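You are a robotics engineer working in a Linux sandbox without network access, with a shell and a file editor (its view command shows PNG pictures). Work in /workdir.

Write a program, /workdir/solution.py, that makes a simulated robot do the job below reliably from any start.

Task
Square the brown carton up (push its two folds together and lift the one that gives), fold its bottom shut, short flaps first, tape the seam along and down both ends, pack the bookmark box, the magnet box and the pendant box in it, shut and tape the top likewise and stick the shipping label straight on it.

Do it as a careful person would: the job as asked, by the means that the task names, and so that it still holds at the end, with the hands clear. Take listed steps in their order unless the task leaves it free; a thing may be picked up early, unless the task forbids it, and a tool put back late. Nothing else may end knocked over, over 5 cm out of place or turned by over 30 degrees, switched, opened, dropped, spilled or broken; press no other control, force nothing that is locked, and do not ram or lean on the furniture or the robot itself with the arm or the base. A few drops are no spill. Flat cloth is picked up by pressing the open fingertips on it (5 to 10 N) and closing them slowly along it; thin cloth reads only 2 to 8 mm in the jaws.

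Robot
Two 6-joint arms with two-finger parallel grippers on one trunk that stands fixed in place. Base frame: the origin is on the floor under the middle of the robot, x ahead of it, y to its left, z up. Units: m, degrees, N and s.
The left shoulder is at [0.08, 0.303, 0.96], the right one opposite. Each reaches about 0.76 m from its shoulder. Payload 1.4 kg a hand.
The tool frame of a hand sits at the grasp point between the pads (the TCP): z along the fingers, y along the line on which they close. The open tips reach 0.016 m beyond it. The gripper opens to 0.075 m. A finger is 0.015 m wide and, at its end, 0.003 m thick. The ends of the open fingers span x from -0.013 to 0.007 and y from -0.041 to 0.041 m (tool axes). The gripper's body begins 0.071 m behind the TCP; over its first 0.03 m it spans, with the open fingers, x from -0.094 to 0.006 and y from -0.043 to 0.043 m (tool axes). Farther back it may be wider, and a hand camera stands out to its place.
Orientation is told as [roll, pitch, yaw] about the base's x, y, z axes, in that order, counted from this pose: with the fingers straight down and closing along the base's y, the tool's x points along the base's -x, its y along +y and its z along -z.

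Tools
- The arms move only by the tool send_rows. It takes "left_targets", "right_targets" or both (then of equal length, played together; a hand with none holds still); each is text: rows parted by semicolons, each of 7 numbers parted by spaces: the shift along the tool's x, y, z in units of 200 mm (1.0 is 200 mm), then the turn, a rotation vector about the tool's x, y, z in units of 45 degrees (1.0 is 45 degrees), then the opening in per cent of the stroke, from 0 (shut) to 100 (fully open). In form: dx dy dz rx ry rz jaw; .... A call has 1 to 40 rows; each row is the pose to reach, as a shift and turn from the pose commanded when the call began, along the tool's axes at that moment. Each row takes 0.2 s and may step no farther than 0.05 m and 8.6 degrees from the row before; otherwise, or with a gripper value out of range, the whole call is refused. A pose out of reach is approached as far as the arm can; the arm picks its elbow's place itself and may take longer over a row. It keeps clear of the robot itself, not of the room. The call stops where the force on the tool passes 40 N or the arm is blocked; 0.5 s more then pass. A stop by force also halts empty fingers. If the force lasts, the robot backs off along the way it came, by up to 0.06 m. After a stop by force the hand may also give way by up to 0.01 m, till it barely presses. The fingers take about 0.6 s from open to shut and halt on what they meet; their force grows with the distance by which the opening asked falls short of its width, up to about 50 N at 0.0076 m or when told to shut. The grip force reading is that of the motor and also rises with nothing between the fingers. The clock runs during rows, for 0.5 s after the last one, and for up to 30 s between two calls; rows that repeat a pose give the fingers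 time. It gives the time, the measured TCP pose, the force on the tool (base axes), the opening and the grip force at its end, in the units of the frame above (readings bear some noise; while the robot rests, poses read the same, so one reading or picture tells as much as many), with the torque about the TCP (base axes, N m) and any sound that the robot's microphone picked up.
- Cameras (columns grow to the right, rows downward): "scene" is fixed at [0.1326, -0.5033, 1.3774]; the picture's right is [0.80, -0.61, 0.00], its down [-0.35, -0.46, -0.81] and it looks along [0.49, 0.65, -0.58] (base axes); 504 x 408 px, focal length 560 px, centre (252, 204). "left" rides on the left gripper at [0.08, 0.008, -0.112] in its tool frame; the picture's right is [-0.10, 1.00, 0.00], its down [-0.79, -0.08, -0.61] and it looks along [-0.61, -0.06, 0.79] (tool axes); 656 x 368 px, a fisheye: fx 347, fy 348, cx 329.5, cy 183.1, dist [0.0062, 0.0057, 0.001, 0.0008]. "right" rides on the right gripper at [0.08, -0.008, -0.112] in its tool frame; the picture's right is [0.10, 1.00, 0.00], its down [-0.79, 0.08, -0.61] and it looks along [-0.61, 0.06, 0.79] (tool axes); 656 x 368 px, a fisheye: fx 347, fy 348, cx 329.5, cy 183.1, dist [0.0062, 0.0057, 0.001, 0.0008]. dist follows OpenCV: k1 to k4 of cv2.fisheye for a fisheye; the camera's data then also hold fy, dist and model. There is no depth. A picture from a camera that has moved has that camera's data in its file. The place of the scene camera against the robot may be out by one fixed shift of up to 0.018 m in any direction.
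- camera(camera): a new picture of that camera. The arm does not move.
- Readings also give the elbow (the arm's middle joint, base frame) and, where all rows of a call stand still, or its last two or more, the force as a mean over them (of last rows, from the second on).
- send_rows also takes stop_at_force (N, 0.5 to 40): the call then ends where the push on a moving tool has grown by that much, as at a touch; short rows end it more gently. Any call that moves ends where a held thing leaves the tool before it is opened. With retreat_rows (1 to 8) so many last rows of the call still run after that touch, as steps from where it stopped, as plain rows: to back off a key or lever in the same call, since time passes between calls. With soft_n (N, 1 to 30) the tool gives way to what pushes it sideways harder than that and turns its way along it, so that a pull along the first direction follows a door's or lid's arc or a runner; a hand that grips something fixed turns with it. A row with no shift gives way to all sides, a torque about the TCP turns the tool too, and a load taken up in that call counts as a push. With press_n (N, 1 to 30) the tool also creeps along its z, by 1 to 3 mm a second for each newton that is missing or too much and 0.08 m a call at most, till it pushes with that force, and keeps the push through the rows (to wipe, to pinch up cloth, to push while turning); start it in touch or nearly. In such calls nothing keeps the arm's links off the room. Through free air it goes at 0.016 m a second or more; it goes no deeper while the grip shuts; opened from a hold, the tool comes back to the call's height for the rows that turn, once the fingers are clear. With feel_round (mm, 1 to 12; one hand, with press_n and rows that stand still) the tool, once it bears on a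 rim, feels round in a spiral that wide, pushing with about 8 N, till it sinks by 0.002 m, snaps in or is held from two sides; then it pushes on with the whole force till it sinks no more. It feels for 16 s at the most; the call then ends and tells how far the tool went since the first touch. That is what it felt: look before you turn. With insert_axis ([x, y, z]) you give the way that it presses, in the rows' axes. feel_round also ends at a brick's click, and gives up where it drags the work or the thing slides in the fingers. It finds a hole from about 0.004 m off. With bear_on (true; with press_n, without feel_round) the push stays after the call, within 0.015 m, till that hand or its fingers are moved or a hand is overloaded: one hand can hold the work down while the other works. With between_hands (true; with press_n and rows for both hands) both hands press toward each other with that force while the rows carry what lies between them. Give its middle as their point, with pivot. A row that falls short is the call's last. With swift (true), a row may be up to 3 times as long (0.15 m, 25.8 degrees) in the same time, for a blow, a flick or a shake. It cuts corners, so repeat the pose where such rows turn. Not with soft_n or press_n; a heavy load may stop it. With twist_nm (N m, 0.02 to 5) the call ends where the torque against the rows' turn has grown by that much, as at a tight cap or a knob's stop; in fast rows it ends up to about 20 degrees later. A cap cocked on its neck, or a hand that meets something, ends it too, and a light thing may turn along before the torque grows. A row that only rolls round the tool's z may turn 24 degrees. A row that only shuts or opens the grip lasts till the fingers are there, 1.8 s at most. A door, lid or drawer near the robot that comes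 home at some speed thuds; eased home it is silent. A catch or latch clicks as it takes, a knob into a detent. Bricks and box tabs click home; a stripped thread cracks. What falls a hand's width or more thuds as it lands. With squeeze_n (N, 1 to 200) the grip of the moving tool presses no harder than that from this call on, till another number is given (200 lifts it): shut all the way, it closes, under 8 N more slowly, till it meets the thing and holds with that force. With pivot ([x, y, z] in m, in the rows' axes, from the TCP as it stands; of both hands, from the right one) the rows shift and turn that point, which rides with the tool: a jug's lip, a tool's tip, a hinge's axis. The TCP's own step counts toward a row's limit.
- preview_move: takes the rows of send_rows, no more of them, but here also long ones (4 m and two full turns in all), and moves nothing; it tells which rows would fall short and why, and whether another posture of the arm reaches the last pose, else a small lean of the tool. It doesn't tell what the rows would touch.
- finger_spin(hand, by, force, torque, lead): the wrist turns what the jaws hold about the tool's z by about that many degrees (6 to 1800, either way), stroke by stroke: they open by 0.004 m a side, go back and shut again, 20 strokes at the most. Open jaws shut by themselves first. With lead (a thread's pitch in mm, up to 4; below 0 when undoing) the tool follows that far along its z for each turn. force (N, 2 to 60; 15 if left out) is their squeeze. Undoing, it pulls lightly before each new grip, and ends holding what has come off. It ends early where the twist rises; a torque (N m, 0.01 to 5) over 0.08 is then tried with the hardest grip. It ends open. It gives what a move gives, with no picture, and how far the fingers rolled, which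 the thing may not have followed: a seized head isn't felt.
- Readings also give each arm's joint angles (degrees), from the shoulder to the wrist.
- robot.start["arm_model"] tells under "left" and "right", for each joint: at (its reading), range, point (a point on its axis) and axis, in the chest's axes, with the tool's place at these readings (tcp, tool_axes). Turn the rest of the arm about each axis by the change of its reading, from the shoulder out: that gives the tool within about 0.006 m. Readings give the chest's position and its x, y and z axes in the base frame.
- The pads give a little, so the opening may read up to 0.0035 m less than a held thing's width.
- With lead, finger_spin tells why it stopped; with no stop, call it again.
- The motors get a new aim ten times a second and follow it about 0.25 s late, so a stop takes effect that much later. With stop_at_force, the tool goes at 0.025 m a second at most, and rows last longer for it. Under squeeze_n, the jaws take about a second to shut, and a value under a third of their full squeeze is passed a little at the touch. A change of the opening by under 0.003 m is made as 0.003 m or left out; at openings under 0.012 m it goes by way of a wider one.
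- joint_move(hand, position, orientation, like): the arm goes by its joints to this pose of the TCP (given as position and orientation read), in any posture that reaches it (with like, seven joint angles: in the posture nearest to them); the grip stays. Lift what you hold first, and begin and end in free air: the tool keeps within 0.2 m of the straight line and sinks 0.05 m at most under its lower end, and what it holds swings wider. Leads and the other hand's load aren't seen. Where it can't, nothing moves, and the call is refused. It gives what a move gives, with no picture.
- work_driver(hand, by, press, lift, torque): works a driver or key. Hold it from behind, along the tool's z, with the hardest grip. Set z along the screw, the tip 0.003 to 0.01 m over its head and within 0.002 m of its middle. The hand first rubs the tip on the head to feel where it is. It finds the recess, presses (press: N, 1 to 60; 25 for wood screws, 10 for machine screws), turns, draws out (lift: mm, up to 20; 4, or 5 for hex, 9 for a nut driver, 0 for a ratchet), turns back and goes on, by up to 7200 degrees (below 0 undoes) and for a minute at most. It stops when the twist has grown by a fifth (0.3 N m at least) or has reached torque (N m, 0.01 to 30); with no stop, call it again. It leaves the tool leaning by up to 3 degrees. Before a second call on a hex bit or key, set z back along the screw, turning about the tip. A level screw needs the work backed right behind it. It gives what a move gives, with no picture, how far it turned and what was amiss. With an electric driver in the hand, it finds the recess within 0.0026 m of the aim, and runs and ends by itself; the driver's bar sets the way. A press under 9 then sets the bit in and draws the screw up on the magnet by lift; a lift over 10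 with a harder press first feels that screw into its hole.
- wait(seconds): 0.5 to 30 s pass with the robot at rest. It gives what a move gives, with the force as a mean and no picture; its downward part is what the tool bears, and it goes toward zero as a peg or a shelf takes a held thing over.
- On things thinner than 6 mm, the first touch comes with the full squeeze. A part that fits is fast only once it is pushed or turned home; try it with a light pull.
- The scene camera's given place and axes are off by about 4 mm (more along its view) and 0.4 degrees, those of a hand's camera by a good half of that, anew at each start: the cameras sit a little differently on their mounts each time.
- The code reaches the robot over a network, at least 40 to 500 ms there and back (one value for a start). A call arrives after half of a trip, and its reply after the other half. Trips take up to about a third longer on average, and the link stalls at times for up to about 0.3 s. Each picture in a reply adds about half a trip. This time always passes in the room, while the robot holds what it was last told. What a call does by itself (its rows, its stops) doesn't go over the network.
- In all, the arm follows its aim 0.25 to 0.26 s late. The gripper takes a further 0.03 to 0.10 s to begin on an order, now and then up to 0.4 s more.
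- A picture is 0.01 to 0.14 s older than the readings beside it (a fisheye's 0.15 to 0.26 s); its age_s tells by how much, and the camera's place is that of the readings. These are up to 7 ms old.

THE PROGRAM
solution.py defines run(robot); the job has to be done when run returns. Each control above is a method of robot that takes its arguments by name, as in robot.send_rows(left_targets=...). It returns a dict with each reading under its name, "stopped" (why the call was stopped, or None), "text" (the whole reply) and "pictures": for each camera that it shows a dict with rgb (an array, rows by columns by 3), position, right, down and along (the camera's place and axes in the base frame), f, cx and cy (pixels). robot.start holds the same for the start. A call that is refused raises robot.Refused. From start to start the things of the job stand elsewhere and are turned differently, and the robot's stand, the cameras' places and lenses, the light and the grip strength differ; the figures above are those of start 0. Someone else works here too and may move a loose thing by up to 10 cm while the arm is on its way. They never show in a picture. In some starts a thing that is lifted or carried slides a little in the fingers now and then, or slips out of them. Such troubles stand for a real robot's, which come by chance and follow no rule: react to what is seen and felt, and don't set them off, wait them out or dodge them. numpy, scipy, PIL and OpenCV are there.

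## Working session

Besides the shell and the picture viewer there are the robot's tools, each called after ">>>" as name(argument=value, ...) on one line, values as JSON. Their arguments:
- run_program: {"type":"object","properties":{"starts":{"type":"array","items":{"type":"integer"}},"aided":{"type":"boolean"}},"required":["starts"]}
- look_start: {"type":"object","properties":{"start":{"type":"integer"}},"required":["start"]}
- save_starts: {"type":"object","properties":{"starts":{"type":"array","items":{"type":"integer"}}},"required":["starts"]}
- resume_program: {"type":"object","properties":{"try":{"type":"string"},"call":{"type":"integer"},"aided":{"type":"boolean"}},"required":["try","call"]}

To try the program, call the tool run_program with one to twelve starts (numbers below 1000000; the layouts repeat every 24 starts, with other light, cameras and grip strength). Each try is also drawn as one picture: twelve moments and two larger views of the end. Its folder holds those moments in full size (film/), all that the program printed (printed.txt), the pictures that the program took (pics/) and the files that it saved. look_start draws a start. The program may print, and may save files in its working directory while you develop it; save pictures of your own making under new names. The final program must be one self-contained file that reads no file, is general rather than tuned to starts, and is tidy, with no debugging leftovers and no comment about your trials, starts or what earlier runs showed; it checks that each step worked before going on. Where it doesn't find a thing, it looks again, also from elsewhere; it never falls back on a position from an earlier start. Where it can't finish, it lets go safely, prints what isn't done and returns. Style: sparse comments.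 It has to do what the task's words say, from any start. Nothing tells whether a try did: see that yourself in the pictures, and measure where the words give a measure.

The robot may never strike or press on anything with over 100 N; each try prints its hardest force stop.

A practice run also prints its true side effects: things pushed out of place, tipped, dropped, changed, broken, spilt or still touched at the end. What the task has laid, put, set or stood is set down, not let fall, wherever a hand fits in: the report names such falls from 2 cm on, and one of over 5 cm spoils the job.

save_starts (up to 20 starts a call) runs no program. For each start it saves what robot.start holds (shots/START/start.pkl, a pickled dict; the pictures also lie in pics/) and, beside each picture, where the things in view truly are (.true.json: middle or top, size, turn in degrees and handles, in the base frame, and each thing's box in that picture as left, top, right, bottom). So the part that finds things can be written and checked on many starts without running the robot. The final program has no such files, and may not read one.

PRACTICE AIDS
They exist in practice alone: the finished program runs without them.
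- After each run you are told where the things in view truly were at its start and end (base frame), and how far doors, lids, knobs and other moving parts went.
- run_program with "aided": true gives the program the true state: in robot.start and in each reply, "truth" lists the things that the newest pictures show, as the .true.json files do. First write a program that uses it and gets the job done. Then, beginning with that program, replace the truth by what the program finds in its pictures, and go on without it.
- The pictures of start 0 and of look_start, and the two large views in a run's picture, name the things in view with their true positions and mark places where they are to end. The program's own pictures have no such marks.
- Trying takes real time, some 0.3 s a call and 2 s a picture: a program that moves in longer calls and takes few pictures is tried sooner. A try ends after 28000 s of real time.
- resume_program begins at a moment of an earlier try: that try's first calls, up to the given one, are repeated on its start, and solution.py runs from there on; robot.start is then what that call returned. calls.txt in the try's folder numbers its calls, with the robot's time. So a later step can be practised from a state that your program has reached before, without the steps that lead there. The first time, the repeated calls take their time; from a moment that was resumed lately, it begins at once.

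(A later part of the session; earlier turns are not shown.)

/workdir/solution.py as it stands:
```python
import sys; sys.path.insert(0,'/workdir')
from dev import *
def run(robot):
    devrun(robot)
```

```bash
cd /workdir && cat src/a_base.py src/b_arm.py src/d_rig.py
```

```text
import itertools
import math
import re

import cv2
import numpy as np
from scipy.optimize import least_squares
from scipy.spatial.transform import Rotation

TABLE = 0.74
EX, EY, EZ = np.eye(3)
DOWN = np.diag([-1.0, 1.0, -1.0])
STROKE = 0.075
HANDS = ("left", "right")


class Failed(Exception):
    pass


class Slipped(Failed):
    pass


# ---------------------------------------------------------------- geometry

def vec(*a):
    return np.array(a, float)


def unit(v):
    v = np.asarray(v, float)
    return v / np.linalg.norm(v)


def norm(v):
    return float(np.linalg.norm(v))


def wrap(deg, period=360.0):
    return (deg + period / 2) % period - period / 2


def highest(entries):
    return max(entries, key=lambda entry: entry[0])


def sin(deg):
    return math.sin(math.radians(deg))


def cos(deg):
    return math.cos(math.radians(deg))


def heading(v):
    return math.degrees(math.atan2(v[1], v[0]))


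def expm(w):
    return cv2.Rodrigues(np.asarray(w, float))[0]


def logm(R):
    return Rotation.from_matrix(R).as_rotvec()


def rot(axis, deg):
    return expm(unit(axis) * math.radians(deg))


def pose(p=(0, 0, 0), R=None):
    T = np.eye(4)
    T[:3, 3] = p
    if R is not None:
        T[:3, :3] = R
    return T


def flat_pose(x, y, yaw, z=TABLE):
    return pose((x, y, z), rot(EZ, yaw))


def inv(T):
    return pose(-T[:3, :3].T @ T[:3, 3], T[:3, :3].T)


def apply(T, p):
    return np.asarray(p, float) @ T[:3, :3].T + T[:3, 3]


def shifted(T, d):
    return pose(T[:3, 3] + d, T[:3, :3])


def turned(T, point, axis, deg):
    R = rot(axis, deg)
    return pose(point + R @ (T[:3, 3] - point), R @ T[:3, :3])


def blend(A, B, s):
    w = logm(A[:3, :3].T @ B[:3, :3])
    return pose(A[:3, 3] + s * (B[:3, 3] - A[:3, 3]), A[:3, :3] @ expm(s * w))


def gap(A, B):
    c = (np.trace(A[:3, :3].T @ B[:3, :3]) - 1) / 2
    return norm(A[:3, 3] - B[:3, 3]), math.degrees(math.acos(min(1.0, max(-1.0, c))))


def aim(z, x):
    """Tool axes with the fingers along z and the camera's side toward x."""
    z = unit(z)
    x = unit(np.asarray(x, float) - np.dot(x, z) * z)
    return np.column_stack([x, np.cross(z, x), z])


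def from_rpy(rpy):
    return Rotation.from_euler("xyz", rpy, degrees=True).as_matrix() @ DOWN
# ---------------------------------------------------------------- arm kinematics

MIRROR = {"left": -1.0, "right": 1.0}
LOW = vec(-148, -88, 2, -88, 2, -118)
HIGH = vec(173, 118, 175, 88, 178, 118)
SHOULDER_Z = 0.96
UPPER, FORE, WRIST = 0.264, math.hypot(0.245, 0.06), 0.074
FORE_BEND = math.atan2(0.245, 0.06)
WRIST_TO_TCP = vec(0.044, 0, 0.1663)
STIFFNESS = vec(300, 300, 300, 13.6, 13.6, 12)


def solve_arm(hand, T):
    """Joint angles for a tool pose and how far (degrees) they stay from the nearest limit."""
    s = MIRROR[hand]
    R = T[:3, :3]
    w = T[:3, 3] - R @ WRIST_TO_TCP - (0.06, -0.3 * s, SHOULDER_Z)
    a1 = math.atan2(w[1], w[0])
    c, n = math.cos(a1), math.sin(a1)
    M = np.array([[c, n, 0], [-n, c, 0], [0, 0, 1]]) @ R @ DOWN
    pitch = math.atan2(M[0, 2], M[2, 2])
    a5 = math.asin(max(-1.0, min(1.0, M[1, 2])))
    a6 = -math.atan2(M[1, 0], M[1, 1])
    r = math.hypot(w[0], w[1]) - 0.02 + WRIST * math.sin(pitch)
    z = w[2] + WRIST * math.cos(pitch)
    d = math.hypot(r, z)
    over = max(0.0, d - (UPPER + FORE - 1e-4))
    d = max(d - over, 0.03)
    inner = math.acos((UPPER ** 2 + d * d - FORE ** 2) / (2 * UPPER * d))
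    bend = math.acos((d * d - UPPER ** 2 - FORE ** 2) / (2 * UPPER * FORE))
    a2 = math.atan2(r, z) - inner
    a3 = bend - FORE_BEND
    q = np.degrees([s * a1, a2, a3, pitch - a2 - a3, s * a5, s * a6]) + (0, 0, 90, 90, 90, 0)
    q[3] = wrap(q[3])
    room = min((q - LOW).min(), (HIGH - q).min(), math.degrees(bend) - 15 - over * 500, (norm(w) - 0.16) * 500)
    return q, float(room)


def arm_frames(hand, q):
    """Poses of the upper arm, the forearm, the wrist's first link and the tool."""
    s = MIRROR[hand]
    R = rot(EZ, s * q[0])
    upper = pose(vec(0.06, -0.3 * s, SHOULDER_Z) + R @ (0.02, 0, 0), R @ rot(EY, q[1]))
    fore = upper @ pose((0, 0, UPPER), rot(EY, q[2] - 90))
    wrist = fore @ pose((0.245, 0, 0.06), rot(EY, q[3] - 90))
    R = rot(EX, -s * (q[4] - 90)) @ rot(EZ, -s * q[5]) @ DOWN
    return upper, fore, wrist, wrist @ pose(R @ WRIST_TO_TCP - (0, 0, WRIST), R)


def room(hand, *poses):
    return min(solve_arm(hand, T)[1] for T in poses)


def within_reach(hand, T):
    q, spare = solve_arm(hand, T)
    if spare >= 1:
        return T
    q = q + max(0.0, 105 - math.degrees(FORE_BEND) - q[2]) * vec(0, -0.49, 1, -0.51, 0, 0)
    return arm_frames(hand, np.clip(q, LOW + 1, HIGH - 1))[-1]


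def jacobian(hand, q):
    """Columns: TCP shift (m) and turn (rad) for one radian of each joint."""
    T = arm_frames(hand, q)[-1]
    J = np.zeros((6, 6))
    for i in range(6):
        U = arm_frames(hand, q + 0.01 * np.eye(6)[i])[-1]
        J[:, i] = np.r_[U[:3, 3] - T[:3, 3], logm(U[:3, :3] @ T[:3, :3].T)] / math.radians(0.01)
    return J


def levers(hand, q):
    """The lever (m) of the hand's weight about each joint, counted from a middle posture."""
    upper, fore, wrist, T = arm_frames(hand, q)
    knuckle = apply(wrist, (0, 0, -WRIST))
    axes = vec(EZ, upper[:3, 1], fore[:3, 1], wrist[:3, 1], -MIRROR[hand] * wrist[:3, 0], MIRROR[hand] * T[:3, 2])
    arms = apply(T, (-0.035, 0, -0.11)) - vec(knuckle, upper[:3, 3], fore[:3, 3], wrist[:3, 3], knuckle, knuckle)
    return axes[:, 1] * arms[:, 0] - axes[:, 0] * arms[:, 1] - (0, 0.35, 0.25, 0.05, 0, 0)


def pushing(hand, T, *loads):
    """The pose to ask for so that the soft arm stays at T while it exerts each (force, point)."""
    wrench = np.zeros(6)
    for load in loads:
        force, point = load if isinstance(load, tuple) else (load, T[:3, 3])
        wrench += np.r_[force, np.cross(point - T[:3, 3], force)]
    q = solve_arm(hand, T)[0]
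    give = np.degrees(jacobian(hand, q).T @ wrench / STIFFNESS)
    return arm_frames(hand, q + give)[-1] @ inv(arm_frames(hand, q)[-1]) @ T
# ---------------------------------------------------------------- motion

SHORT_ROW = re.compile(r"(left|right) hand out of reach.*?row (\d+).*?short by ([\d.]+) m and ([\d.]+) deg")


class Rig:
    """Both arms, moved by absolute poses."""

    def __init__(self, robot):
        self.robot = robot
        self.cmd, self.asked, self.at, self.read, self.cast = {}, {}, {}, {}, {}
        self.offset = {h: np.zeros((2, 6)) for h in HANDS}
        self.mount = {c: np.eye(4) for c in HANDS + ("scene",)}
        self.held, self.gentle, self.heard = dict.fromkeys(HANDS, 0.0), set(), ""
        self.take(robot.start)
        self.resync(*HANDS)
        self.jaw = {h: self.opening(h) for h in HANDS}

    def resync(self, *hands):
        for h in hands:
            self.cmd[h], self.asked[h] = self.at[h].copy(), self.read[h].copy()

    def corrected(self, hand, T, sign=1.0):
        """The true pose for a read one, or (sign -1) the pose to ask for."""
        q = solve_arm(hand, T)[0]
        fixed, sag = self.offset[hand]
        return arm_frames(hand, q + sign * (fixed + sag * levers(hand, q)))[-1] @ inv(arm_frames(hand, q)[-1]) @ T

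    def recount(self):
        self.cmd = {h: self.corrected(h, self.asked[h]) for h in HANDS}
        self.take(self.last)

    def take(self, reply):
        if "left_position" in reply:
            self.last = reply
            self.heard += str(reply.get("heard") or "")
            for h in HANDS:
                self.read[h] = pose(reply[h + "_position"], from_rpy(reply[h + "_orientation"]))
                self.at[h] = self.corrected(h, self.read[h])
        return reply

    def opening(self, hand):
        return float(self.last[hand + "_opening"])

    def check_grips(self):
        for h, width in self.held.items():
            if self.jaw[h] == 0 and self.opening(h) < max(width - 0.005, width / 3):
                self.held[h] = 0.0
                self.resync(*HANDS)
                raise Slipped(f"the {h} hand has lost its load")

    def force(self, hand):
        return np.array(self.last[hand + "_force"], float)

    def look(self, camera, data=None):
        if data is None:
            data = self.robot.camera(camera=camera)["pictures"][camera]
        view = View(data, self.cast.get(camera))
        self.cast.setdefault(camera, view.cast)
        view.name, view.given, view.read = camera, view.T.copy(), self.read.get(camera)
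        if camera in HANDS:
            for part in hand_hulls(self.opening(camera)):
                view.hide_hull(apply(view.read, part))
        self.repose(view)
        for h in HANDS:
            if h != camera:
                view.hide_balls(arm_balls(h, self.at[h], self.opening(h)))
                view.hide_hull(apply(self.at[h], np.vstack(hand_hulls(self.opening(h)))))
        return view

    def repose(self, view):
        view.T = view.given @ self.mount[view.name]
        if view.name in HANDS:
            view.T = self.corrected(view.name, view.read) @ inv(view.read) @ view.T

    def wait(self, seconds):
        self.take(self.robot.wait(seconds=seconds))

    def play(self, tracks, **options):
        """Send per-hand lists of (pose, opening), one entry a row."""
        emptied = {h for h in self.gentle & set(tracks) if not self.held[h]}
        if emptied:
            options, self.gentle = {"squeeze_n": 200, **options}, self.gentle - emptied
        n = max(len(t) for t in tracks.values())
        tracks = {h: list(t) + [t[-1]] * (n - len(t)) for h, t in tracks.items()}
        size = math.ceil(n / math.ceil(n / 40))
        for first in range(0, n, size):
            args, sent = {}, {}
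            for h, track in tracks.items():
                rows, ask, back = [], self.asked[h], inv(self.asked[h])
                sent[h] = [(self.cmd[h], ask, self.jaw[h])]
                for T, jaw in track[first:first + size]:
                    if room(h, self.corrected(h, T, -1)) < 0: print("OUT OF REACH", h, solve_arm(h, T)[0].round())  # DEBUG
                    goal = within_reach(h, self.corrected(h, T, -1))
                    ask = blend(ask, goal, 1 / max(1.0, *np.divide(gap(ask, goal), (0.049, 8.5))))
                    D = back @ ask
                    row = [*D[:3, 3] / 0.2, *np.degrees(logm(D[:3, :3])) / 45, np.clip(jaw / STROKE * 100, 0, 100)]
                    rows.append(" ".join(f"{v:.5f}" for v in row))
                    sent[h].append((T, ask, jaw))
                args[h + "_targets"] = "; ".join(rows)
            reply = self.take(self.robot.send_rows(**args, **options))
            short = [(h, int(row), float(far), float(turn)) for h, row, far, turn in SHORT_ROW.findall(reply["text"]) if h in tracks]
            for h in tracks:
                self.cmd[h], self.asked[h], self.jaw[h] = sent[h][short[0][1] if short else -1]
            self.check_grips()
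            if reply["stopped"]:
                self.wait(0.5)
                self.resync(*HANDS)
                return reply["stopped"]
            # A row that falls short ends the call for both hands.
            for h, row, *missing in short:
                before = sent[h][row - 1][1]
                share = np.dot(missing, (1, 0.002)) / (np.dot(gap(before, self.asked[h]), (1, 0.002)) + 1e-6)
                self.asked[h] = blend(self.asked[h], before, min(share, 1.0))
                self.cmd[h] = self.corrected(h, self.asked[h])
            if short:
                return "out of reach"
        return None

    def move(self, speed=0.12, turn=35.0, hold=0, jaw=None, options=None, **paths):
        """Lead hands through lists of poses; lists of equal length are kept in step."""
        paths = {h: [self.cmd[h]] + (p if isinstance(p, list) else [p]) for h, p in paths.items()}
        legs = max(len(p) for p in paths.values())
        paths = {h: p + [p[-1]] * (legs - len(p)) for h, p in paths.items()}
        cost = [0.0]
        for i in range(1, legs):
            gaps = np.array([gap(p[i - 1], p[i]) for p in paths.values()])
            cost.append(cost[-1] + max(1e-6, (gaps / (min(speed * 0.2, 0.045), min(turn * 0.2, 8.0))).max()))
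        n = max(1, math.ceil(cost[-1]))
        marks = np.interp(np.arange(1, n + 1) * cost[-1] / n, cost, np.arange(legs))
        tracks = {}
        for h, p in paths.items():
            want = jaw.get(h, self.jaw[h]) if isinstance(jaw, dict) else self.jaw[h] if jaw is None else jaw
            tracks[h] = []
            for m in marks:
                i = min(int(m), legs - 2)
                tracks[h].append((blend(p[i], p[i + 1], m - i), want))
            tracks[h] += [tracks[h][-1]] * hold
        return self.play(tracks, **(options or {}))

    def grip(self, hand, squeeze):
        """Shut the jaws with this force; returns their opening."""
        self.play({hand: [(self.cmd[hand], 0.0)] * 7}, squeeze_n=squeeze)
        self.held[hand] = self.opening(hand)
        self.gentle.add(hand)
        return self.held[hand]

    def release(self, hand, width):
        self.play({hand: [(self.cmd[hand], width)] * 3})
        self.held[hand] = 0.0
```

```bash
cd /workdir && cat src/e_space.py && sed -n 1,235p src/j_place.py
```

```text
# ---------------------------------------------------------------- clearance

class Block:
    """An obstacle: a box with its pose and half sizes."""

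    def __init__(self, T, half):
        self.T, self.half = T, np.asarray(half, float)

    def distance(self, points):
        d = np.abs((points - self.T[:3, 3]) @ self.T[:3, :3]) - self.half
        return np.linalg.norm(np.maximum(d, 0), axis=-1) + np.minimum(d.max(-1), 0)


def chain(a, b, n):
    return np.linspace(np.asarray(a, float), np.asarray(b, float), n)


def hand_balls(jaw):
    """Balls (x, y, z, radius) in tool axes that cover the hand behind its fingertips."""
    parts = [chain((-0.044, 0, -0.1, 0.03), (-0.044, 0, -0.17, 0.036), 4),
             chain((0, 0, -0.135, 0.008), (0.08, 0, -0.112, 0.018), 4)]
    for s in (-1, 1):
        inner, outer = s * (jaw / 2 + 0.003), s * (jaw / 2 + 0.017)
        parts += [chain((0.004, inner, -0.005, 0.005), (0.003, outer, -0.058, 0.006), 4),
                  chain((-0.028, inner, -0.005, 0.004), (-0.048, inner, -0.027, 0.004), 2),
                  chain((-0.074, inner, -0.039, 0.004), (-0.102, inner, -0.05, 0.004), 2),
                  chain((-0.025, outer, -0.058, 0.006), (-0.1, outer, -0.058, 0.006), 4),
                  chain((-0.002, s * 0.037, -0.077, 0.009), (-0.088, s * 0.037, -0.077, 0.009), 5)]
    return np.vstack(parts)


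def hand_hulls(jaw):
    """Corners of the two fingers and of the hand's body, in tool axes."""
    finger = vec((0.008, 0, 0.016), (-0.013, 0, 0.016), (0.008, 0.003, 0.016), (0.008, 0.022, -0.053),
                 (0.008, 0, -0.06), (-0.105, 0, -0.047), (-0.1, 0.022, -0.055)) + (0, jaw / 2, 0)
    body = [(x, y, z) for x in (-0.105, 0.008) for y in (-0.048, 0.048) for z in (-0.068, -0.1)]
    return finger, finger * (1, -1, 1), np.array(body)


def placed(T, balls):
    return np.column_stack([apply(T, balls[:, :3]), balls[:, 3]])


LINK_BALLS = (chain((0, 0, 0.05, 0.048), (0, 0, UPPER, 0.05), 5),
              np.vstack([chain((0, 0, 0.055, 0.048), (0.245, 0, 0.06, 0.042), 6)]),
              chain((0, 0, -0.07, 0.04), (0.06, 0, -0.07, 0.038), 3))


def arm_balls(hand, T, jaw):
    links = arm_frames(hand, solve_arm(hand, T)[0])
    return np.vstack([placed(T, hand_balls(jaw))] + [placed(L, b) for L, b in zip(links, LINK_BALLS)])


def clearance(balls, blocks):
    gaps = [balls[:, 2] - TABLE] + [b.distance(balls[:, :3]) for b in blocks]
    return float((np.min(gaps, 0) - balls[:, 3]).min())


def apart(a, b):
    d = np.linalg.norm(a[:, None, :3] - b[None, :, :3], axis=-1)
    return float((d - a[:, None, 3] - b[None, :, 3]).min())


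def other(hand):
    return HANDS[hand == "left"]


def joint_line(hand, qa, qb, step=4.0):
    n = max(1, math.ceil(np.abs(qb - qa).max() / step))
    return [arm_frames(hand, qa + (qb - qa) * i / n)[-1] for i in range(1, n + 1)]


def free_way(hand, start, goal, blocks, partner, load, jaw, attempt):
    """Poses from start to goal that keep clear of the blocks and the other arm."""
    margin = 0.02 + 0.01 * attempt

    def gap_at(T):
        balls = np.vstack([arm_balls(hand, T, jaw), placed(T, tip_balls(jaw) if load is None else load)])
        return min(clearance(balls, blocks), apart(balls, partner) - 0.01)

    ends = [(T[:3, 3], gap_at(T) - 0.002) for T in (start, goal)]
    tight = min(5.0, room(hand, start, goal) - 0.2)

    def slack(way, floor):
        worst = 1.0
        for T in way:
            need = min([margin] + [g + 0.3 * norm(T[:3, 3] - p) for p, g in ends])
            worst = min(worst, gap_at(T) - need, (room(hand, T) - tight) * 0.01)
            if worst < floor:
                break
        return worst

    qa, qb = solve_arm(hand, start)[0], solve_arm(hand, goal)[0]
    lifts = [vec(0, -a, b, 0, 0, 0) for a, b in ((10, 0), (20, 0), (25, 15), (35, 0), (45, 20))]
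    plans = [[]] + [via for d in lifts for via in ([(qa + qb) / 2 + d], [qa + d], [qb + d], [qa + d, qb + d])]
    plans, dice = plans[1 + 4 * attempt:] if attempt else plans, np.random.default_rng(attempt)
    for _ in range(150):
        plans.append([q + lifts[dice.integers(4)] + dice.normal(0, 18, 6) for q in (qa, qb)])
    best = (-1.0, None)
    for via in plans:
        stops = [qa] + [np.clip(q, LOW + 6, HIGH - 6) for q in via] + [qb]
        way = [T for a, b in zip(stops, stops[1:]) for T in joint_line(hand, a, b)]
        score = slack(way, best[0])
        if score > best[0]:
            best = (score, way)
        if score >= 0:
            break
    if best[0] < 0.008 - margin:
        raise Failed(f"no free way for the {hand} hand")
    return best[1][:-1] + [goal]


def tip_balls(jaw):
    return np.array([(-0.003, s * (jaw / 2 + 0.002), 0.008, 0.008) for s in (-1, 1)])
# ---------------------------------------------------------------- the work place

BODY = [Block(pose((-0.1, 0, 0.45)), (0.25, 0.6, 0.45)), Block(pose((-0.1, 0, 0.45)), (0.273, 0.6, 0.42)),
        Block(pose((-0.05, 0, 1.1)), (0.09, 0.1, 0.4))]
GUN_PARTS = (((-0.085, -0.018, 0.029), (0.07, 0.013, 0.029)), ((0.037, 0.0075, 0.029), (0.053, 0.053, 0.029)),
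             ((0.12, -0.04, 0.029), (0.035, 0.025, 0.029)))
FLAT_BULK = ((0.075, 0, 0.006), (0.185, FLAP_END, 0.006))


def lying(T, size):
    return Block(up(T, size[2] / 2), np.asarray(size) / 2)


def gun_blocks(G):
    return [Block(G @ pose(centre), half) for centre, half in GUN_PARTS]


def beside(balls, blocks):
    return min([1.0] + [float((b.distance(balls[:, :3]) - balls[:, 3]).min()) for b in blocks])


def footprint(C, hand, T):
    """The room, lined up with the frame C, that a hand at T takes near the table."""
    balls = placed(inv(C), np.vstack([arm_balls(hand, T, 0), placed(T, tip_balls(0))]))
    low = balls[balls[:, 2] - balls[:, 3] < 0.048]
    a, b = (low[:, :3] - low[:, 3:]).min(0), (low[:, :3] + low[:, 3:]).max(0)
    return Block(C @ pose((a + b) / 2), (b - a) / 2 + (0.004, 0.004, 0.1))


def first_good(options, score, enough):
    """The first option that scores enough, else the best; and its score."""
    best = (None, -1.0)
    for option in options:
        value = score(option)
        if value > best[1]:
            best = (option, value)
        if value >= enough:
            break
    return best


class Place:
    """What stands where, how to look at it, and free travel between it."""

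    def __init__(self, robot):
        self.rig = Rig(robot)
        self.boxes, self.gun, self.label, self.carton = {}, None, None, None
        self.form, self.shear, self.folded, self.uneven, self.bulk = None, 88.0, 0.0, 0.0, FLAT_BULK
        self.edge, self.facing, self.wall, self.back = None, 0.0, 0.41, 0.39
        self.load, self.carried, self.station = dict.fromkeys(HANDS), None, None
        self.gun_home = self.gun_turned = self.feeder_home = self.bending = self.lost = None

    def set_edge(self, edge):
        self.edge, self.facing = edge, 15 * round(heading(edge[:3, 0]) / 15)

    def spot(self, ahead, left, yaw=0.0):
        """A pose on the table, counted from the robot's middle along the table's axes."""
        return flat_pose(0, 0, self.facing) @ flat_pose(ahead, left, yaw, 0)

    def leftward(self, point):
        return point[1] * cos(self.facing) - point[0] * sin(self.facing)

    def posture(self, hand, swing=4, lean=0, elbow=92, wrist=68):
        """A pose that faces the table; without angles, the one at rest."""
        return arm_frames(hand, vec(swing + MIRROR[hand] * self.facing, lean, elbow, wrist, 90, 0))[-1]

    def blocks(self, *skip):
        out = BODY + [Block(self.spot(0.4, self.wall + 0.5), (1.0, 0.5, 1.0)),
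                      Block(self.edge @ pose((self.back, 0, 0), rot(EY, 20)) @ pose((0.2, 0, 0.1)), (0.2, 0.32, 0.25))]
        out += [lying(T, BOXES[name][1]) for name, T in self.boxes.items() if name not in skip]
        if self.gun is not None and "gun" not in skip:
            out += gun_blocks(self.gun)
        if self.label is not None and "label" not in skip:
            out += [lying(self.label @ pose((0.026, 0, 0)), (0.12, 0.118, FEEDER_TOP)), Block(up(self.label, FEEDER_TOP), (*LABEL_HALF, 0))]
        if self.carton is not None and "carton" not in skip:
            out.append(Block(self.carton @ pose(self.bulk[0]), self.bulk[1]))
        return out

    def on_table(self, points):
        """How far the points stay behind the table's front edge."""
        return float(apply(inv(self.edge), points[..., :3])[..., 0].min())

    def slack(self, hand, poses, blocks, jaw=0.0, partner=None):
        """The least clearance (m) over some poses; a degree of room in the joints counts as 2 mm."""
        least = room(hand, *poses) * 0.002
        for T in poses if least > 0 else ():
            balls = arm_balls(hand, T, jaw)
            least = min(least, clearance(balls, blocks), beside(placed(T, tip_balls(jaw)), blocks),
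                        1.0 if partner is None else apart(balls, partner))
            if least > 0 and beside(balls, BODY) < 0.045:
                # The robot keeps clear of itself by its own readings.
                least = min(least, beside(arm_balls(hand, self.rig.corrected(hand, T, -1), jaw), BODY))
        return least

    def partner(self, hand):
        """The other arm: where it is, and where the robot takes it to be from this one."""
        h, rig = other(hand), self.rig
        balls = np.vstack([arm_balls(h, rig.at[h], rig.jaw[h]),
                           arm_balls(h, rig.read[h], rig.jaw[h]) + (rig.at[hand] - rig.read[hand])[:, 3]])
        return balls if self.load[h] is None else np.vstack([balls, placed(rig.at[h], self.load[h])])

    def travel(self, hand, goal, jaw=None, extra=()):
        rig, load, blocks, stops = self.rig, self.load[hand], self.blocks() + list(extra), 0
        for attempt in range(5):
            way = free_way(hand, rig.cmd[hand], goal, blocks, self.partner(hand), load, rig.jaw[hand] if jaw is None else jaw, stops)
            stop = rig.move(speed=0.2 if load is None else 0.14, turn=40, jaw=jaw, **{hand: way})
            off = gap(rig.at[hand], goal)
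            held_up = stop or off[0] > 0.035 or off[1] > 10
            if off[0] > 0.005 and load is None or held_up: print("  travel off", hand, stop, np.round(off, 3), (rig.at[hand] - goal)[:3, 3])  # DEBUG
            if not held_up and (off[0] < 0.008 or load is not None or attempt > stops):
                return
            if not stop:
                rig.resync(hand)
            if held_up:
                stops += 1
                steps = [shifted(rig.cmd[hand], 0.025 * unit(d)) for d in itertools.product((-1, 0, 1), (-1, 0, 1), (0, 1)) if any(d)]
                rig.move(speed=0.06, **{hand: max(steps, key=lambda T: self.slack(hand, [T], blocks, rig.jaw[hand], self.partner(hand)))})
        raise Failed(f"the {hand} arm does not get through")

    def rest(self, *hands):
        for h in hands:
            if max(gap(self.rig.cmd[h], self.posture(h))) > 0.01:
                self.travel(h, self.posture(h), jaw=0.0)

    def back_off(self):
        self.rig.move(speed=0.06, **{h: up(self.rig.at[h], 0.04) for h in HANDS})

    def snapshot(self, hand):
        self.rig.wait(0.5)
        return self.rig.look(hand)

    def view_from(self, hand, target, distances=(0.22, 0.3), elevations=(50, 90), near=None, avoid=(), extra=(), show=None, side=EZ):
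        """A picture of a point from its given side, in a posture close to near and far from the pictures in avoid."""
        blocks, partner = self.blocks() + list(extra), self.partner(hand)
        q = solve_arm(hand, self.rig.cmd[hand] if near is None else near)[0]

        def cost(T):
            eye = apply(T, CAMERA)
            return (np.abs(solve_arm(hand, T)[0] - q).max() + 600 * max(0, 0.52 - unit(eye - target) @ side)
                    + (0 if show is None else 250 * (1 - in_sight(T, show)))
                    + sum(1500 * max(0, 0.15 - norm(eye - v.T[:3, 3])) for v in avoid))

        for T in sorted(viewpoints(hand, target, distances, elevations, 4000, 0 if show is None else 32), key=cost):
            if self.slack(hand, [T], blocks, partner=partner) > 0.02:
                self.travel(hand, T, jaw=0.0, extra=extra)
                return [self.snapshot(hand)]
        return []

    def seek(self, finder, name, hand, target, views=(), **where):
        """Run a finder on the given pictures, then on new ones from further places."""
        views = list(views)
        found = finder(views) if views else None
        for attempt in range(4):
            if found is not None:
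                return found
            if attempt == 2:
                where.update(distances=(0.3, 0.45), elevations=(35, 90))
            views += self.view_from(hand, target, avoid=views, **where)
            found = finder(views[-1:]) if views else None
            if found is None and attempt:
                found = finder(views + [self.rig.look("scene")])
        if found is None:
            raise Failed(f"the {name} is not to be seen")
        return found

    def hunt(self, finder, name, near, views=(), extra=()):
        """Like seek, but all over the table, beginning near a point."""
        views = list(views)
        spots = [apply(self.edge, (x, y, 0)) for x in (0.1, 0.3) for y in (-0.58, -0.38, -0.14, 0.14, 0.36)]
        spots = [near] + sorted(spots, key=lambda spot: norm(spot - near))
        found = finder(views) if views else None
        while found is None and spots:
            spot = spots.pop(0)
            hand = HANDS[int(spot[1] < 0)]
            self.rest(other(hand))
            new = self.view_from(hand, spot, (0.28, 0.42), (42, 90), extra=extra, show=disc(*spot[:2], 0.08, TABLE))
            views += new
            found = finder(new) if new else None
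            found = finder(views) if found is None and len(views) > 1 else found
        if found is None:
            raise Failed(f"the {name} is not to be seen")
        return found

    def inspect(self, finder, old, name, hand, grasp, target, jaw, show=None):
        """Find a thing anew from close by, if possible with the hand already turned for its grasp."""
        T, views = tip_at(target, grasp[:3, :3], (-0.03, 0, 0.105)), []
        if unit(apply(T, CAMERA) - target)[2] > 0.65 and self.slack(hand, [T], self.blocks(), jaw, self.partner(hand)) > 0.012:
            self.travel(hand, T, jaw=jaw)
            views = [self.snapshot(hand)]
        try:
            return self.seek(lambda views: finder(views, old), name, hand, target, views, near=up(grasp, 0.08), show=show)
        except Failed:
            return self.hunt(finder, name, target)

    def set_carton(self, T, form):
        self.carton, self.form = T, form
        self.bulk = ((0, 0, form.half[2]), form.half + 0.003)

    def view_carton(self, hand, finder):
        near = on_end(self.carton, hand, -0.02, self.form.height + 0.03, 20, off=0.05)
        end = MIRROR[hand] * HALF_L
        show = [(end, y, z) for y in (-0.04, 0.04) for z in np.linspace(0.02, self.form.height - 0.02, 4)]
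        show += [self.form.half * (x, y, z) for x in (-1, 1) for y in (-1, 1) for z in (0, 2)]
        return self.seek(finder, "carton", hand, apply(self.carton, (0, 0, self.form.half[2])), distances=(0.33, 0.42),
                         elevations=(32, 55), near=near, show=apply(self.carton, show), side=-inward(self.carton, hand))

    def measure(self, *hands):
        """Find the opened carton anew with each of these hands; returns each picture with its own finding."""
        def finder(views):
            T, shear, share = find_carton(views[-1], self.form, self.carton)
            if share < 0.6 or gap(T, self.carton)[0] > 0.04:
                T, shear, share = find_carton(views[-1], self.form, self.carton, (0, -25, 25, -50, 50))
            T = T @ flat_pose(0, 0, 180 * (T[1, 0] > 0), 0)
            if share > 0.4:
                self.carton = T
            return (views[-1], T, shear) if share > 0.6 and views[-1].name in HANDS else None

        for _ in range(2):
            before, found = self.carton, []
            for h in hands:
                found.append(self.view_carton(h, finder))
            self.carton, self.shear = blend(found[0][1], found[-1][1], 0.5), (found[0][2] + found[-1][2]) / 2
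            if gap(before, self.carton)[0] < 0.04:
                break
        return [f[:2] for f in found]

    def outlooks(self, hand, flat, blocks):
        """Varied poses from which a hand sees the flat carton; low and distant ones only if need be."""
        poses, partner = [], self.partner(hand)
        for where in (((0.29, 0.38), (50, 90), 2500), ((0.31, 0.41), (44, 75), 5000), ((0.33, 0.45), (37, 60), 25000)):
            if len(poses) < 25:
                poses += [T for T in viewpoints(hand, apply(flat, FLAT_BULK[0]), *where)
                          if abs(T[:3, 1] @ flat[:3, 0]) > 0.45 and self.slack(hand, [T], blocks, partner=partner) > 0.022]
        return varied(hand, poses, 9, self.rig.cmd[hand]) if poses else []
```

>>> look_start(start=1222)

```text
t: 0.0
left_position: [0.2714, -0.0241, 0.9563]
left_orientation: [-0.4, 0.2, -0.3]
left_force: [-0.1, -0.2, -0.9]
left_torque: [-0.02, -0.01, 0.04]
left_opening: 0.075
left_gripper_force: 0.1
left_joint angles: [51.6, 32.0, 0.0, 68.9, 78.9, 89.6, 51.4]
left_elbow: [0.159, 0.1751, 1.1842]
right_position: [0.2732, -0.3755, 0.9551]
right_orientation: [-0.4, -0.2, 0.4]
right_force: [-0.6, 0.3, 0.0]
right_torque: [0.03, -0.01, 0.01]
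right_opening: 0.075
right_gripper_force: 0.1
right_joint angles: [-16.1, -0.8, 0.0, 111.0, 69.5, 90.4, -16.5]
right_elbow: [0.0759, -0.304, 1.2238]
chest position: [0.0, 0.0001, 0.96]
chest axes: [[1.0, 0.0, 0.0], [0.0, 1.0, 0.0], [0.0, 0.0, 1.0]]
pictures: runs/117_start1222/pics/000_scene.png, runs/117_start1222/pics/000_right.png, runs/117_start1222/pics/000_left.png
```

View /workdir/runs/117_start1222/pics/000_scene.png

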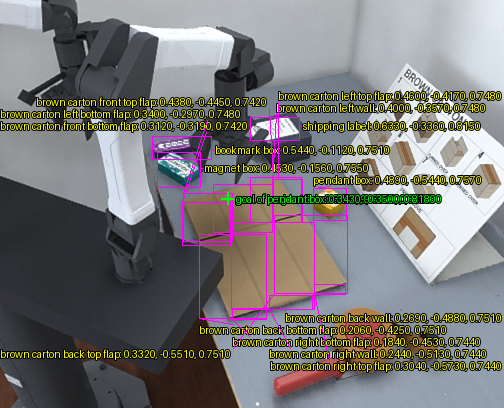

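```bash
cd /workdir && cat dev.py | head -120; cat go.sh; ls runs/116_start1222 | head -30
```

```text
# development loader: everything in src/ in one namespace, plus logging against the truth
import glob, pickle, json, os, sys, time, atexit, traceback
os.environ['OMP_NUM_THREADS']=os.environ['OPENBLAS_NUM_THREADS']='1'
for _f in sorted(glob.glob('/workdir/src/*.py')):
    exec(compile(open(_f).read(), _f, 'exec'))
cv2.setNumThreads(1)
np.set_printoptions(precision=3, suppress=True, linewidth=170)
KNOWN={}
def to_rpy(R): return Rotation.from_matrix(R @ DOWN).as_euler("xyz", degrees=True)
FORMS=[None,TUBE,TALL,UPTURNED,OPEN,SHUT,AJAR[UPTURNED],AJAR[SHUT],LYING,GAPING[UPTURNED],GAPING[SHUT]]
def truth(reply):
    t = reply.get('truth') or []
    if isinstance(t, dict): t = t['things']
    d = {x['name'].replace('brown carton ', ''): x for x in t}
    KNOWN.update(d); return d
def start_truth(n):
    T = {}
    for s in (n % 24, n % 24 + 24):
        for c in ('scene', 'left', 'right'):
            f = f'/workdir/shots/{s}/pics/000_{c}.true.json'
            if os.path.exists(f):
                for t in json.load(open(f))['things']: T[t['name'].replace('brown carton ', '')] = t
    return T
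def angles(d=None):
    d=KNOWN if d is None else d
    return ' '.join(f"{''.join(w[0] if w!='back' else 'k' for w in k.split()[:-1])}{'W' if k.endswith('wall') else ''}={v['now']:.0f}" for k, v in sorted(d.items()) if k=='left wall' or 'flap' in k and abs(v['now'])>2)
def kframe(d=None):
    d=KNOWN if d is None else d
    l,r=vec(*d['left wall']['centre']),vec(*d['right wall']['centre'])
    u=unit(r-l); v=-unit(d['left wall']['axis']); v=unit(v-u*(u@v))
    return pose((l+r)/2,np.c_[u,v,np.cross(u,v)])
def err(T,t,per=360,dy=0):
    if T is None: return 'NONE'
    if t is None: return '(%.0f %.0f %.0f)'%(T[0,3]*1000,T[1,3]*1000,heading(T[:3,0]))
    return '%.0f %.0f %.1f'%(*(T[:2,3]-t['centre'][:2])*1000,wrap(heading(T[:3,0])-t['yaw']-dy,per))
def keep(v,name):
    pickle.dump(v.__dict__,open(name+'.pkl','wb')); cv2.imwrite(name+'.png',v.rgb[...,::-1])
def load(f):
    v=View.__new__(View); v.__dict__=pickle.load(open(f,'rb')); return v
def ortho(v,T,xr,yr,res=0.0005,grid=0.02):
    xs=np.arange(xr[0],xr[1],res);ys=np.arange(yr[1],yr[0],-res)
    P=np.stack([*np.meshgrid(xs,ys),np.zeros((len(ys),len(xs)))],-1)
    uv=v.project(apply(T,P)).astype(np.float32)
    return cv2.remap(v.rgb[...,::-1],uv[...,0],uv[...,1],cv2.INTER_CUBIC).copy()
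T_BEGIN=time.time(); CAP=float(open('/workdir/cap.txt').read())
class Counted:
    # counts calls, keeps the truth and the replies' texts
    def __init__(self,robot,n0=0):
        self._r=robot; self.n=n0; self.start=robot.start; self.Refused=robot.Refused; self.txt=open('texts.txt','w'); truth(robot.start)
    def __getattr__(self,name):
        def call(**kw):
            self.n+=1
            if time.time()-T_BEGIN>CAP*60: raise RuntimeError('dev time cap')
            r=getattr(self._r,name)(**kw); truth(r)
            odd={k:v for k,v in r.items() if not k.startswith(('left_','right_','chest')) and 'joints allow' not in k and k not in('t','stopped','text','pictures','truth','arm_model','stops so far') and v!='rip'}
            if r.get('stopped'): odd['stopped']=r['stopped']
            if name!='camera': self.txt.write(f'#{self.n} {name} '+r['text']+'\n'); self.txt.flush()
            if odd and name!='camera': print(f'   !#{self.n}',str(odd)[:200])
            return r
        return call
def st(rig, tag='', hands=HANDS):
    s = f"[#{rig.robot.n} {rig.last['t']:.0f}s] {tag}"
    for h in hands:
        s += f" | {h[0]} p={rig.at[h][:3,3]} e={((rig.at[h][:3, 3] - rig.cmd[h][:3, 3]) * 1000).round(0)} F={rig.force(h)} o={rig.opening(h)*1000:.1f}"
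    print(s)
def save(job,tag):
    r=job.rig.robot; job.rig.robot=None; job.rig.__dict__.pop('seen',None)
    pickle.dump((r.n,{k:(FORMS.index(v) if k=='form' else v) for k,v in job.__dict__.items() if k!='rig'},job.rig.__dict__,dict(KNOWN)),open(f'state_{tag}.pkl','wb')); job.rig.robot=r
    print(f'== {tag} done at call {r.n}, {job.rig.last["t"]:.0f} s')
def begin(robot,cls,resume=None):
    sys.stdout=open('log.txt','w',buffering=1)
    if not resume: return cls(Counted(robot))
    n,a,b,known=pickle.load(open(f'/workdir/runs/{resume[0]}/state_{resume[1]}.pkl','rb'))
    job=cls.__new__(cls); job.folded=job.uneven=0.0; job.__dict__.update(a); job.rig=Rig.__new__(Rig); job.rig.__dict__.update(b); job.rig.robot=Counted(robot,n); KNOWN.update(known)
    if isinstance(job.form,int): job.form=FORMS[job.form]
    return job
def report(job):
    s='   '
    K=KNOWN
    if job.carton is not None and job.form is None: s+='flat '+err(job.carton,K.get('brown carton'))
    elif job.carton is not None:
        try:
            T=kframe(); d=apply(inv(job.carton),T[:3,3])*1000
            s+='carton true-in-frame %s yaw %.1f z-axis %s'%(d.round(0),wrap(heading(T[:3,0])-heading(job.carton[:3,0]),180),T[:3,2].round(2))
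        except Exception as e: s+=repr(e)
    s+=' '+angles()+' | '+' '.join(k[0]+' '+err(T,K.get(k+' box'),90)+' |' for k,T in job.boxes.items())+' gun '+err(job.gun,K.get('red tape gun'))
    print(s)
def devrun(robot,resume=None,upto=99,before=None):
    job=begin(robot,Job,resume); job.report=None; del job.report
    first=0 if not resume else int(resume[1])+1
    try:
        if before: before(job)
        for i,(name,step) in enumerate(job.steps()):
            if first<=i<=upto:
                t=time.process_time(); print('--',i,name,time.strftime('%H:%M:%S'))
                job.attempt(step); job.rig.look('scene'); report(job); print('   cpu %.0f'%(time.process_time()-t)); save(job,str(i))
    except Exception:
        print('\n'.join(l for l in traceback.format_exc().splitlines() if l.startswith('  File') or not l.startswith(' '))[-700:]); st(job.rig,'END')
    return job
def picview(png,cast=None):
    d=json.load(open(png[:-4]+'.json')); d['rgb']=cv2.imread(png)[...,::-1]
    return View(d,cast)
def runviews(run,rig):
    # (name, view) for every picture of a run, posed as the rig would
    import re
    R=sorted(glob.glob('/workdir/runs/'+run+'*'))[-1]; reads=[]
    for blk in re.split(r'(?m)^#',open(R+'/texts.txt').read())[1:]:
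        g=lambda k:eval(re.search(k+r': (.*)',blk)[1])
        reads.append({h:(pose(g(h+'_position'),from_rpy(g(h+'_orientation'))),g(h+'_opening')) for h in HANDS})
    for f in sorted(glob.glob(R+'/pics/*.png'),key=lambda f:int(os.path.basename(f).split('_')[0])):
        cam=f[:-4].split('_')[-1]
        if cam=='scene': continue
        d=json.load(open(f[:-4]+'.json')); d['rgb']=cv2.imread(f)[...,::-1]
        r=min(reads,key=lambda r:norm(apply(r[cam][0],(0.08,-0.008*MIRROR[cam],-0.112))-d['position']))
        for h in HANDS: rig.read[h]=r[h][0]; rig.at[h]=rig.corrected(h,r[h][0]); rig.last[h+'_opening']=r[h][1]
        yield os.path.basename(f)[:-4],rig.look(cam,d)
def loadjob(run,tag):
    n,a,b,known=pickle.load(open(sorted(glob.glob('/workdir/runs/'+run+'*'))[-1]+f'/state_{tag}.pkl','rb'))
    job=Job.__new__(Job); job.__dict__.update(a); job.rig=Rig.__new__(Rig); job.rig.__dict__.update(b); KNOWN.update(known)
    if isinstance(job.form,int): job.form=FORMS[job.form]
#!/bin/bash
# go.sh [rundir tag [upto]]
cd /workdir
if [ -z "$1" ]; then A=""; else R=$(basename $(ls -d runs/$1_* | head -1)); [ -n "$4" ] && R=$1_start$4; A=",('$R','$2'),${3:-99}"; python3 -c "
import sys; sys.path.insert(0,'/workdir')
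from dev import *
print('$R call',pickle.load(open('/workdir/runs/$R/state_$2.pkl','rb'))[0])"; fi
cat > solution.py <<E
import sys; sys.path.insert(0,'/workdir')
from dev import *
def run(robot):
    devrun(robot$A)
E
calls.txt
film
film.png
log.txt
pics
printed.txt
solution.py
state_0.pkl
state_1.pkl
state_10.pkl
state_11.pkl
state_12.pkl
state_2.pkl
state_3.pkl
state_4.pkl
state_5.pkl
state_6.pkl
state_7.pkl
state_8.pkl
state_9.pkl
texts.txt
```

```bash
cd /workdir; sed -n 1,75p src/i_poses.py; grep -n "def settle" -A42 src/m_job.py; grep -n "def drag_plan" -B2 -A50 src/k_boxes.py; grep -n "drag" src/*.py | cut -c1-160
```

```text
# ---------------------------------------------------------------- hand poses
# A carton frame lies on the table; its x runs along the seam to the robot's right, its y away from the robot.

TIP = vec(-0.003, 0, 0.016)
FOLD_TILT = {"left": 30, "right": 24}
FOLD_CORNER = {"left": 0.0028, "right": 0.0023}
FLOOR = 0.011


def up(T, height):
    return shifted(T, EZ * height)


def tip_at(point, R, spot=TIP):
    return pose(point - R @ spot, R)


def inward(C, hand):
    return -MIRROR[hand] * C[:3, 0]


def end_axes(C, hand, tilt, pitch, skew=0.0):
    """Shut fingers at the hand's end of the carton, tilted away from it and pitched toward the robot."""
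    upright = aim(inward(C, hand) * sin(tilt) - EZ * cos(tilt), -C[:3, 1])
    return rot(EZ, -MIRROR[hand] * skew) @ rot(C[:3, 0], pitch) @ upright


def at_fold(C, hand, along, height, extra_tilt=0.0):
    R = end_axes(C, hand, FOLD_TILT[hand] + extra_tilt, 20, 12)
    corner = (0.007, 0.003 * np.sign(R[:, 1] @ inward(C, hand)), 0.016)
    return tip_at(apply(C, (along, 0, height + FOLD_CORNER[hand])), R, corner)


def fold_at(angle):
    """Where the right fold stands, along and over the flat carton, with the end walls at this angle."""
    return 0.11 + 0.15 * cos(angle), 0.15 * (sin(angle) - sin(2))


def before_fold(C, hand, height, angle=2):
    along, raised = (FOLD_A - 0.011, 0) if hand == "left" else vec(0.016, 0) + fold_at(angle)
    return at_fold(C, hand, along, raised + height)


def on_flat(hand, along, across, pitch):
    """The shut fingers on top of the flat carton, in its frame."""
    return tip_at((along, across, np.interp(along, (FOLD_A, 0.04), (0.0068, 0.0122)) + 0.002), end_axes(np.eye(4), hand, 35, pitch))


def leaving_fold(C):
    return [at_fold(C, "left", along, height, 5) for along, height in ((-0.135, 0.04), (-0.17, 0.1), (-0.26, 0.16))]


def on_ridge(C, angle, force):
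    """The right fingers on the raised fold while the end walls stand at this angle."""
    point = apply(C, (0.1145 + 0.15 * cos(angle), 0, 0.007 + 0.15 * sin(angle)))
    slant = max(0, 115 - angle)
    push = -(EZ * cos(slant) + C[:3, 0] * sin(slant)) * force
    return pushing("right", tip_at(point, end_axes(C, "right", -40, 28), (-0.003, 0, 0.003)), (push, point))


def on_end(C, hand, across, height, pitch, force=0.0, off=0.0, weight=0.0):
    """A corner of the fingertips on an end wall; two of them make a hinge. The flaps are too slippery for that."""
    R, n = end_axes(C, hand, 40, pitch, 8), inward(C, hand)
    point = apply(C, (0, across, height)) - n * (HALF_L + off)
    T = tip_at(point, R, (0.007, 0.003 * np.sign(R[:, 1] @ n), 0.016))
    return pushing(hand, T, (n * force + EZ * weight / 2, point))


def racking(E, hand, shear, force=0.0, off=0.0):
    """A fingertip beside the middle of an end wall of the standing tube, whose long walls run askew by this angle."""
    s = MIRROR[hand]
    T = on_end(E @ pose(s * 0.11 * vec(cos(shear) - 1, sin(shear), 0)), hand, s * 0.035, 0.115, 22, off=off)
    point = apply(T, TIP)
    return pushing(hand, T, (unit((E[:3, 3] - point) * (1, 1, 0)) * force, point))

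256:    def settle(self):
257-        """Measure the carton, and bring it back into square and to its station if need be."""
258-        for attempt in range(6):
259-            found = self.measure(*HANDS)
260-            if self.form is TALL and self.shear > 7 + attempt:
261-                self.rack(4.5 + attempt / 2)
262-                continue
263-            if not self.astray(self.station):
264-                return found
265-            height, lift = (0.085, 0.0) if self.form in (OPEN, SHUT, AJAR[SHUT], GAPING[SHUT]) else (0.16, 0.01)
266-            keys = ((self.carton, 0), (self.carton, lift), (self.station, lift), (self.station, 0), (self.station, 0))
267-            askew = flat_pose(0, 0, self.shear * (self.form is TALL), 0)
268-            self.hinge([(C @ askew, 0, height + z, 20) for C, z in keys], 7, 1.2 if lift else 0)
269-            self.carton = self.station
270-        raise Failed("the carton does not stay in its place")
271-
272-    def spread_long_flaps(self, deck, angle):
273-        """Bend the upright long flaps outward, out of the short ones' way."""
274-        C = self.carton
275-        ways = both(lambda h: [on_long_flap(C, h, deck, a, force, off, -1) for a, force, off in ((0, 0, 0.018), (0, 0, 0.005), (angle, 3, 0))])
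276-        for h in ("right", "left"):
277-            self.travel(h, up(ways[h][0], 0.04), jaw=0.0)
278-        self.rig.move(speed=0.04, hold=10, options=GENTLY, **ways)
279-        st(self.rig, "spread"); self.rig.look("scene"); print("      ", angles())  # DEBUG
280-        self.rig.move(speed=0.05, **both(lambda h: [up(ways[h][0], z) for z in (0, 0.04)]))
281-
282-    def start_short_flaps(self, deck):
283-        """Push both short flaps in till they are about level."""
284-        rig = self.rig
285-        for spread in (10, 16, 22):
286-            C = self.carton
287-            for h in HANDS:
288-                self.travel(h, on_short_flap(C, h, deck, 0, off=0.025), jaw=0.0)
289-            rig.move(speed=0.05, **both(lambda h: on_short_flap(C, h, deck, 0, off=0.003)))
290-            ways = both(lambda h: [on_short_flap(C, h, deck, a, 1.5) for a in range(15, 91, 15)])
291-            rig.move(speed=0.04, options={"stop_at_force": 24}, **ways)
292-            st(rig, "level")  # DEBUG
293-            if max((ways[h][-1] - rig.at[h])[:3, 3] @ inward(C, h) for h in HANDS) < 0.03:
294-                return
295-            rig.move(speed=0.05, **both(lambda h: up(on_short_flap(C, h, deck, 0, off=0.015), 0.03)))
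296-            self.measure(*HANDS)
297-            self.spread_long_flaps(deck, spread)
298-            self.settle()
68-        return False
69-
70:    def drag_plan(self, T, top, balls, blocks, test):
71-        """A hand, its pose on a thing's top, and a place close by that passes the test and that it can drag the thing to."""
72-        def ease(S, hand, press):
73-            return self.slack(hand, [S @ press, up(S @ press, 0.04)], blocks)
74-
75-        ways = [(h, pressing(top, bearing, tilt, side)) for h in HANDS for tilt in (40, 55)
76-                for bearing in range(0, 360, 20) for side in (1, -1)]
77-        ways = [way for way in ways if ease(T, *way) > 0.004]
78-        steps = np.arange(-0.14, 0.141, 0.02)
79-        moves = sorted(itertools.product(steps, steps, (0, -15, 15, -30, 30)), key=lambda m: math.hypot(m[0], m[1], m[2] * 0.002))
80-        close = min(0.008, beside(placed(T, balls), blocks) - 0.002)
81-        for x, y, turn in [m for m in moves if math.hypot(m[0], m[1]) > 0.03] if ways else ():
82-            S = shifted(turned(T, apply(T, top), EZ, turn), (x, y, 0))
83-            if all(beside(placed(blend(T, S, s), balls), blocks) > close for s in (0.25, 0.5, 0.75, 1)) and test(S):
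84-                way, value = first_good(ways, lambda way: min(ease(blend(T, S, s), *way) for s in (0, 0.5, 1)), 0.012)
85-                if value > 0.004:
86-                    return (*way, S)
87-        return None
88-
89-    def drag(self, T, S, presses, force):
90-        """Slide a thing from T to S under the fingertips, whose poses on it are given for one hand or both."""
91-        def way(hand):
92-            A, M, B = [blend(T, S, s) @ presses[hand] for s in (0, 0.5, 1)]
93-            pull = (B[:3, 3] - A[:3, 3]) / max(gap(A, B)[0], 0.02) * force / 2
94-            keys = ((A, 0), (A, pull), (M, pull), (B, pull), (B, 0))
95-            return [A] + [pushing(hand, H, (along - EZ * force, apply(H, TIP))) for H, along in keys]
96-
97-        self.rest(*[h for h in HANDS if h not in presses])
98-        for h, press in presses.items():
99-            self.travel(h, up(T @ press, 0.04), jaw=0.0)
100-        self.rig.move(speed=0.04, turn=15, hold=1, **{h: way(h) for h in presses})
101-        st(self.rig, "drag")  # DEBUG
102-        self.rig.move(speed=0.06, **{h: [up(S @ press, z) for z in (0, 0.04)] for h, press in presses.items()})
103-
104-    def nudge_box(self, name, keep_out, suits):
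105-        """Drag a box that no grasp can take; tells whether there is a place for it."""
106-        T, top = self.boxes[name], EZ * BOXES[name][1][2]
107-        plan = self.drag_plan(T, top, box_balls(name), self.blocks(name), self.spot_test(name, keep_out, suits))
108-        if plan and self.locate(name, plan[0], T @ plan[1]):
109-            self.drag(self.boxes[name], plan[2], {plan[0]: plan[1]}, 6)
110-            self.boxes[name] = plan[2]
111-            self.locate(name, plan[0], plan[2] @ plan[1])
112-        return plan is not None
113-
114-    def locate(self, name, hand, H):
115-        """Look at a box again; tells whether it still lies about where it was."""
116-        old, size = self.boxes[name], BOXES[name][1]
117-        new = self.inspect(lambda views, near=None: find_box(views, name, near), old[:3, 3], name + " box", hand, H,
118-                           old[:3, 3] + EZ * size[2], box_jaw(name))
119-        turn = wrap(heading(new[:3, 0]) - heading(old[:3, 0]), turns(name)[1])
120-        self.boxes[name] = flat_pose(*new[:2, 3], heading(old[:3, 0]) + turn)
src/k_boxes.py:70:    def drag_plan(self, T, top, balls, blocks, test):
src/k_boxes.py:71:        """A hand, its pose on a thing's top, and a place close by that passes the test and that it can drag the thing to."""
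src/k_boxes.py:89:    def drag(self, T, S, presses, force):
src/k_boxes.py:101:        st(self.rig, "drag")  # DEBUG
src/k_boxes.py:107:        plan = self.drag_plan(T, top, box_balls(name), self.blocks(name), self.spot_test(name, keep_out, suits))
src/k_boxes.py:109:            self.drag(self.boxes[name], plan[2], {plan[0]: plan[1]}, 6)
src/l_gun.py:84:                self.drag_gun(lambda S: handy(S, 0.65, (-12, 12)), lambda S: gap(S, G)[0] < off[0] - 0.08, handy)
src/l_gun.py:90:    def drag_gun(self, *tests):
src/l_gun.py:93:        plan = next(filter(None, (self.drag_plan(before, HUB, balls, self.blocks("gun"), test) for test in tests)), None)
src/l_gun.py:99:            self.drag(self.gun @ face, goal, {hand: press}, 11)
src/l_gun.py:129:            return self.drag_gun(lambda S: self.on_table(S[:3, 3]) > 0.08 and gap(S, self.posture("right"))[0] < far - 0.04)
src/m_job.py:84:                self.drag(self.carton, F, presses, 6)
src/m_job.py:560:                plan = self.drag_plan(old, FEEDER_BACK, FEEDER_BALLS, self.blocks("label", "carton"), near_enough)
src/m_job.py:571:                self.drag(self.label, goal, {hand: press}, 11)
src/m_job.py:591:            self.drag(self.label, *self.feeder_home, 11)
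```

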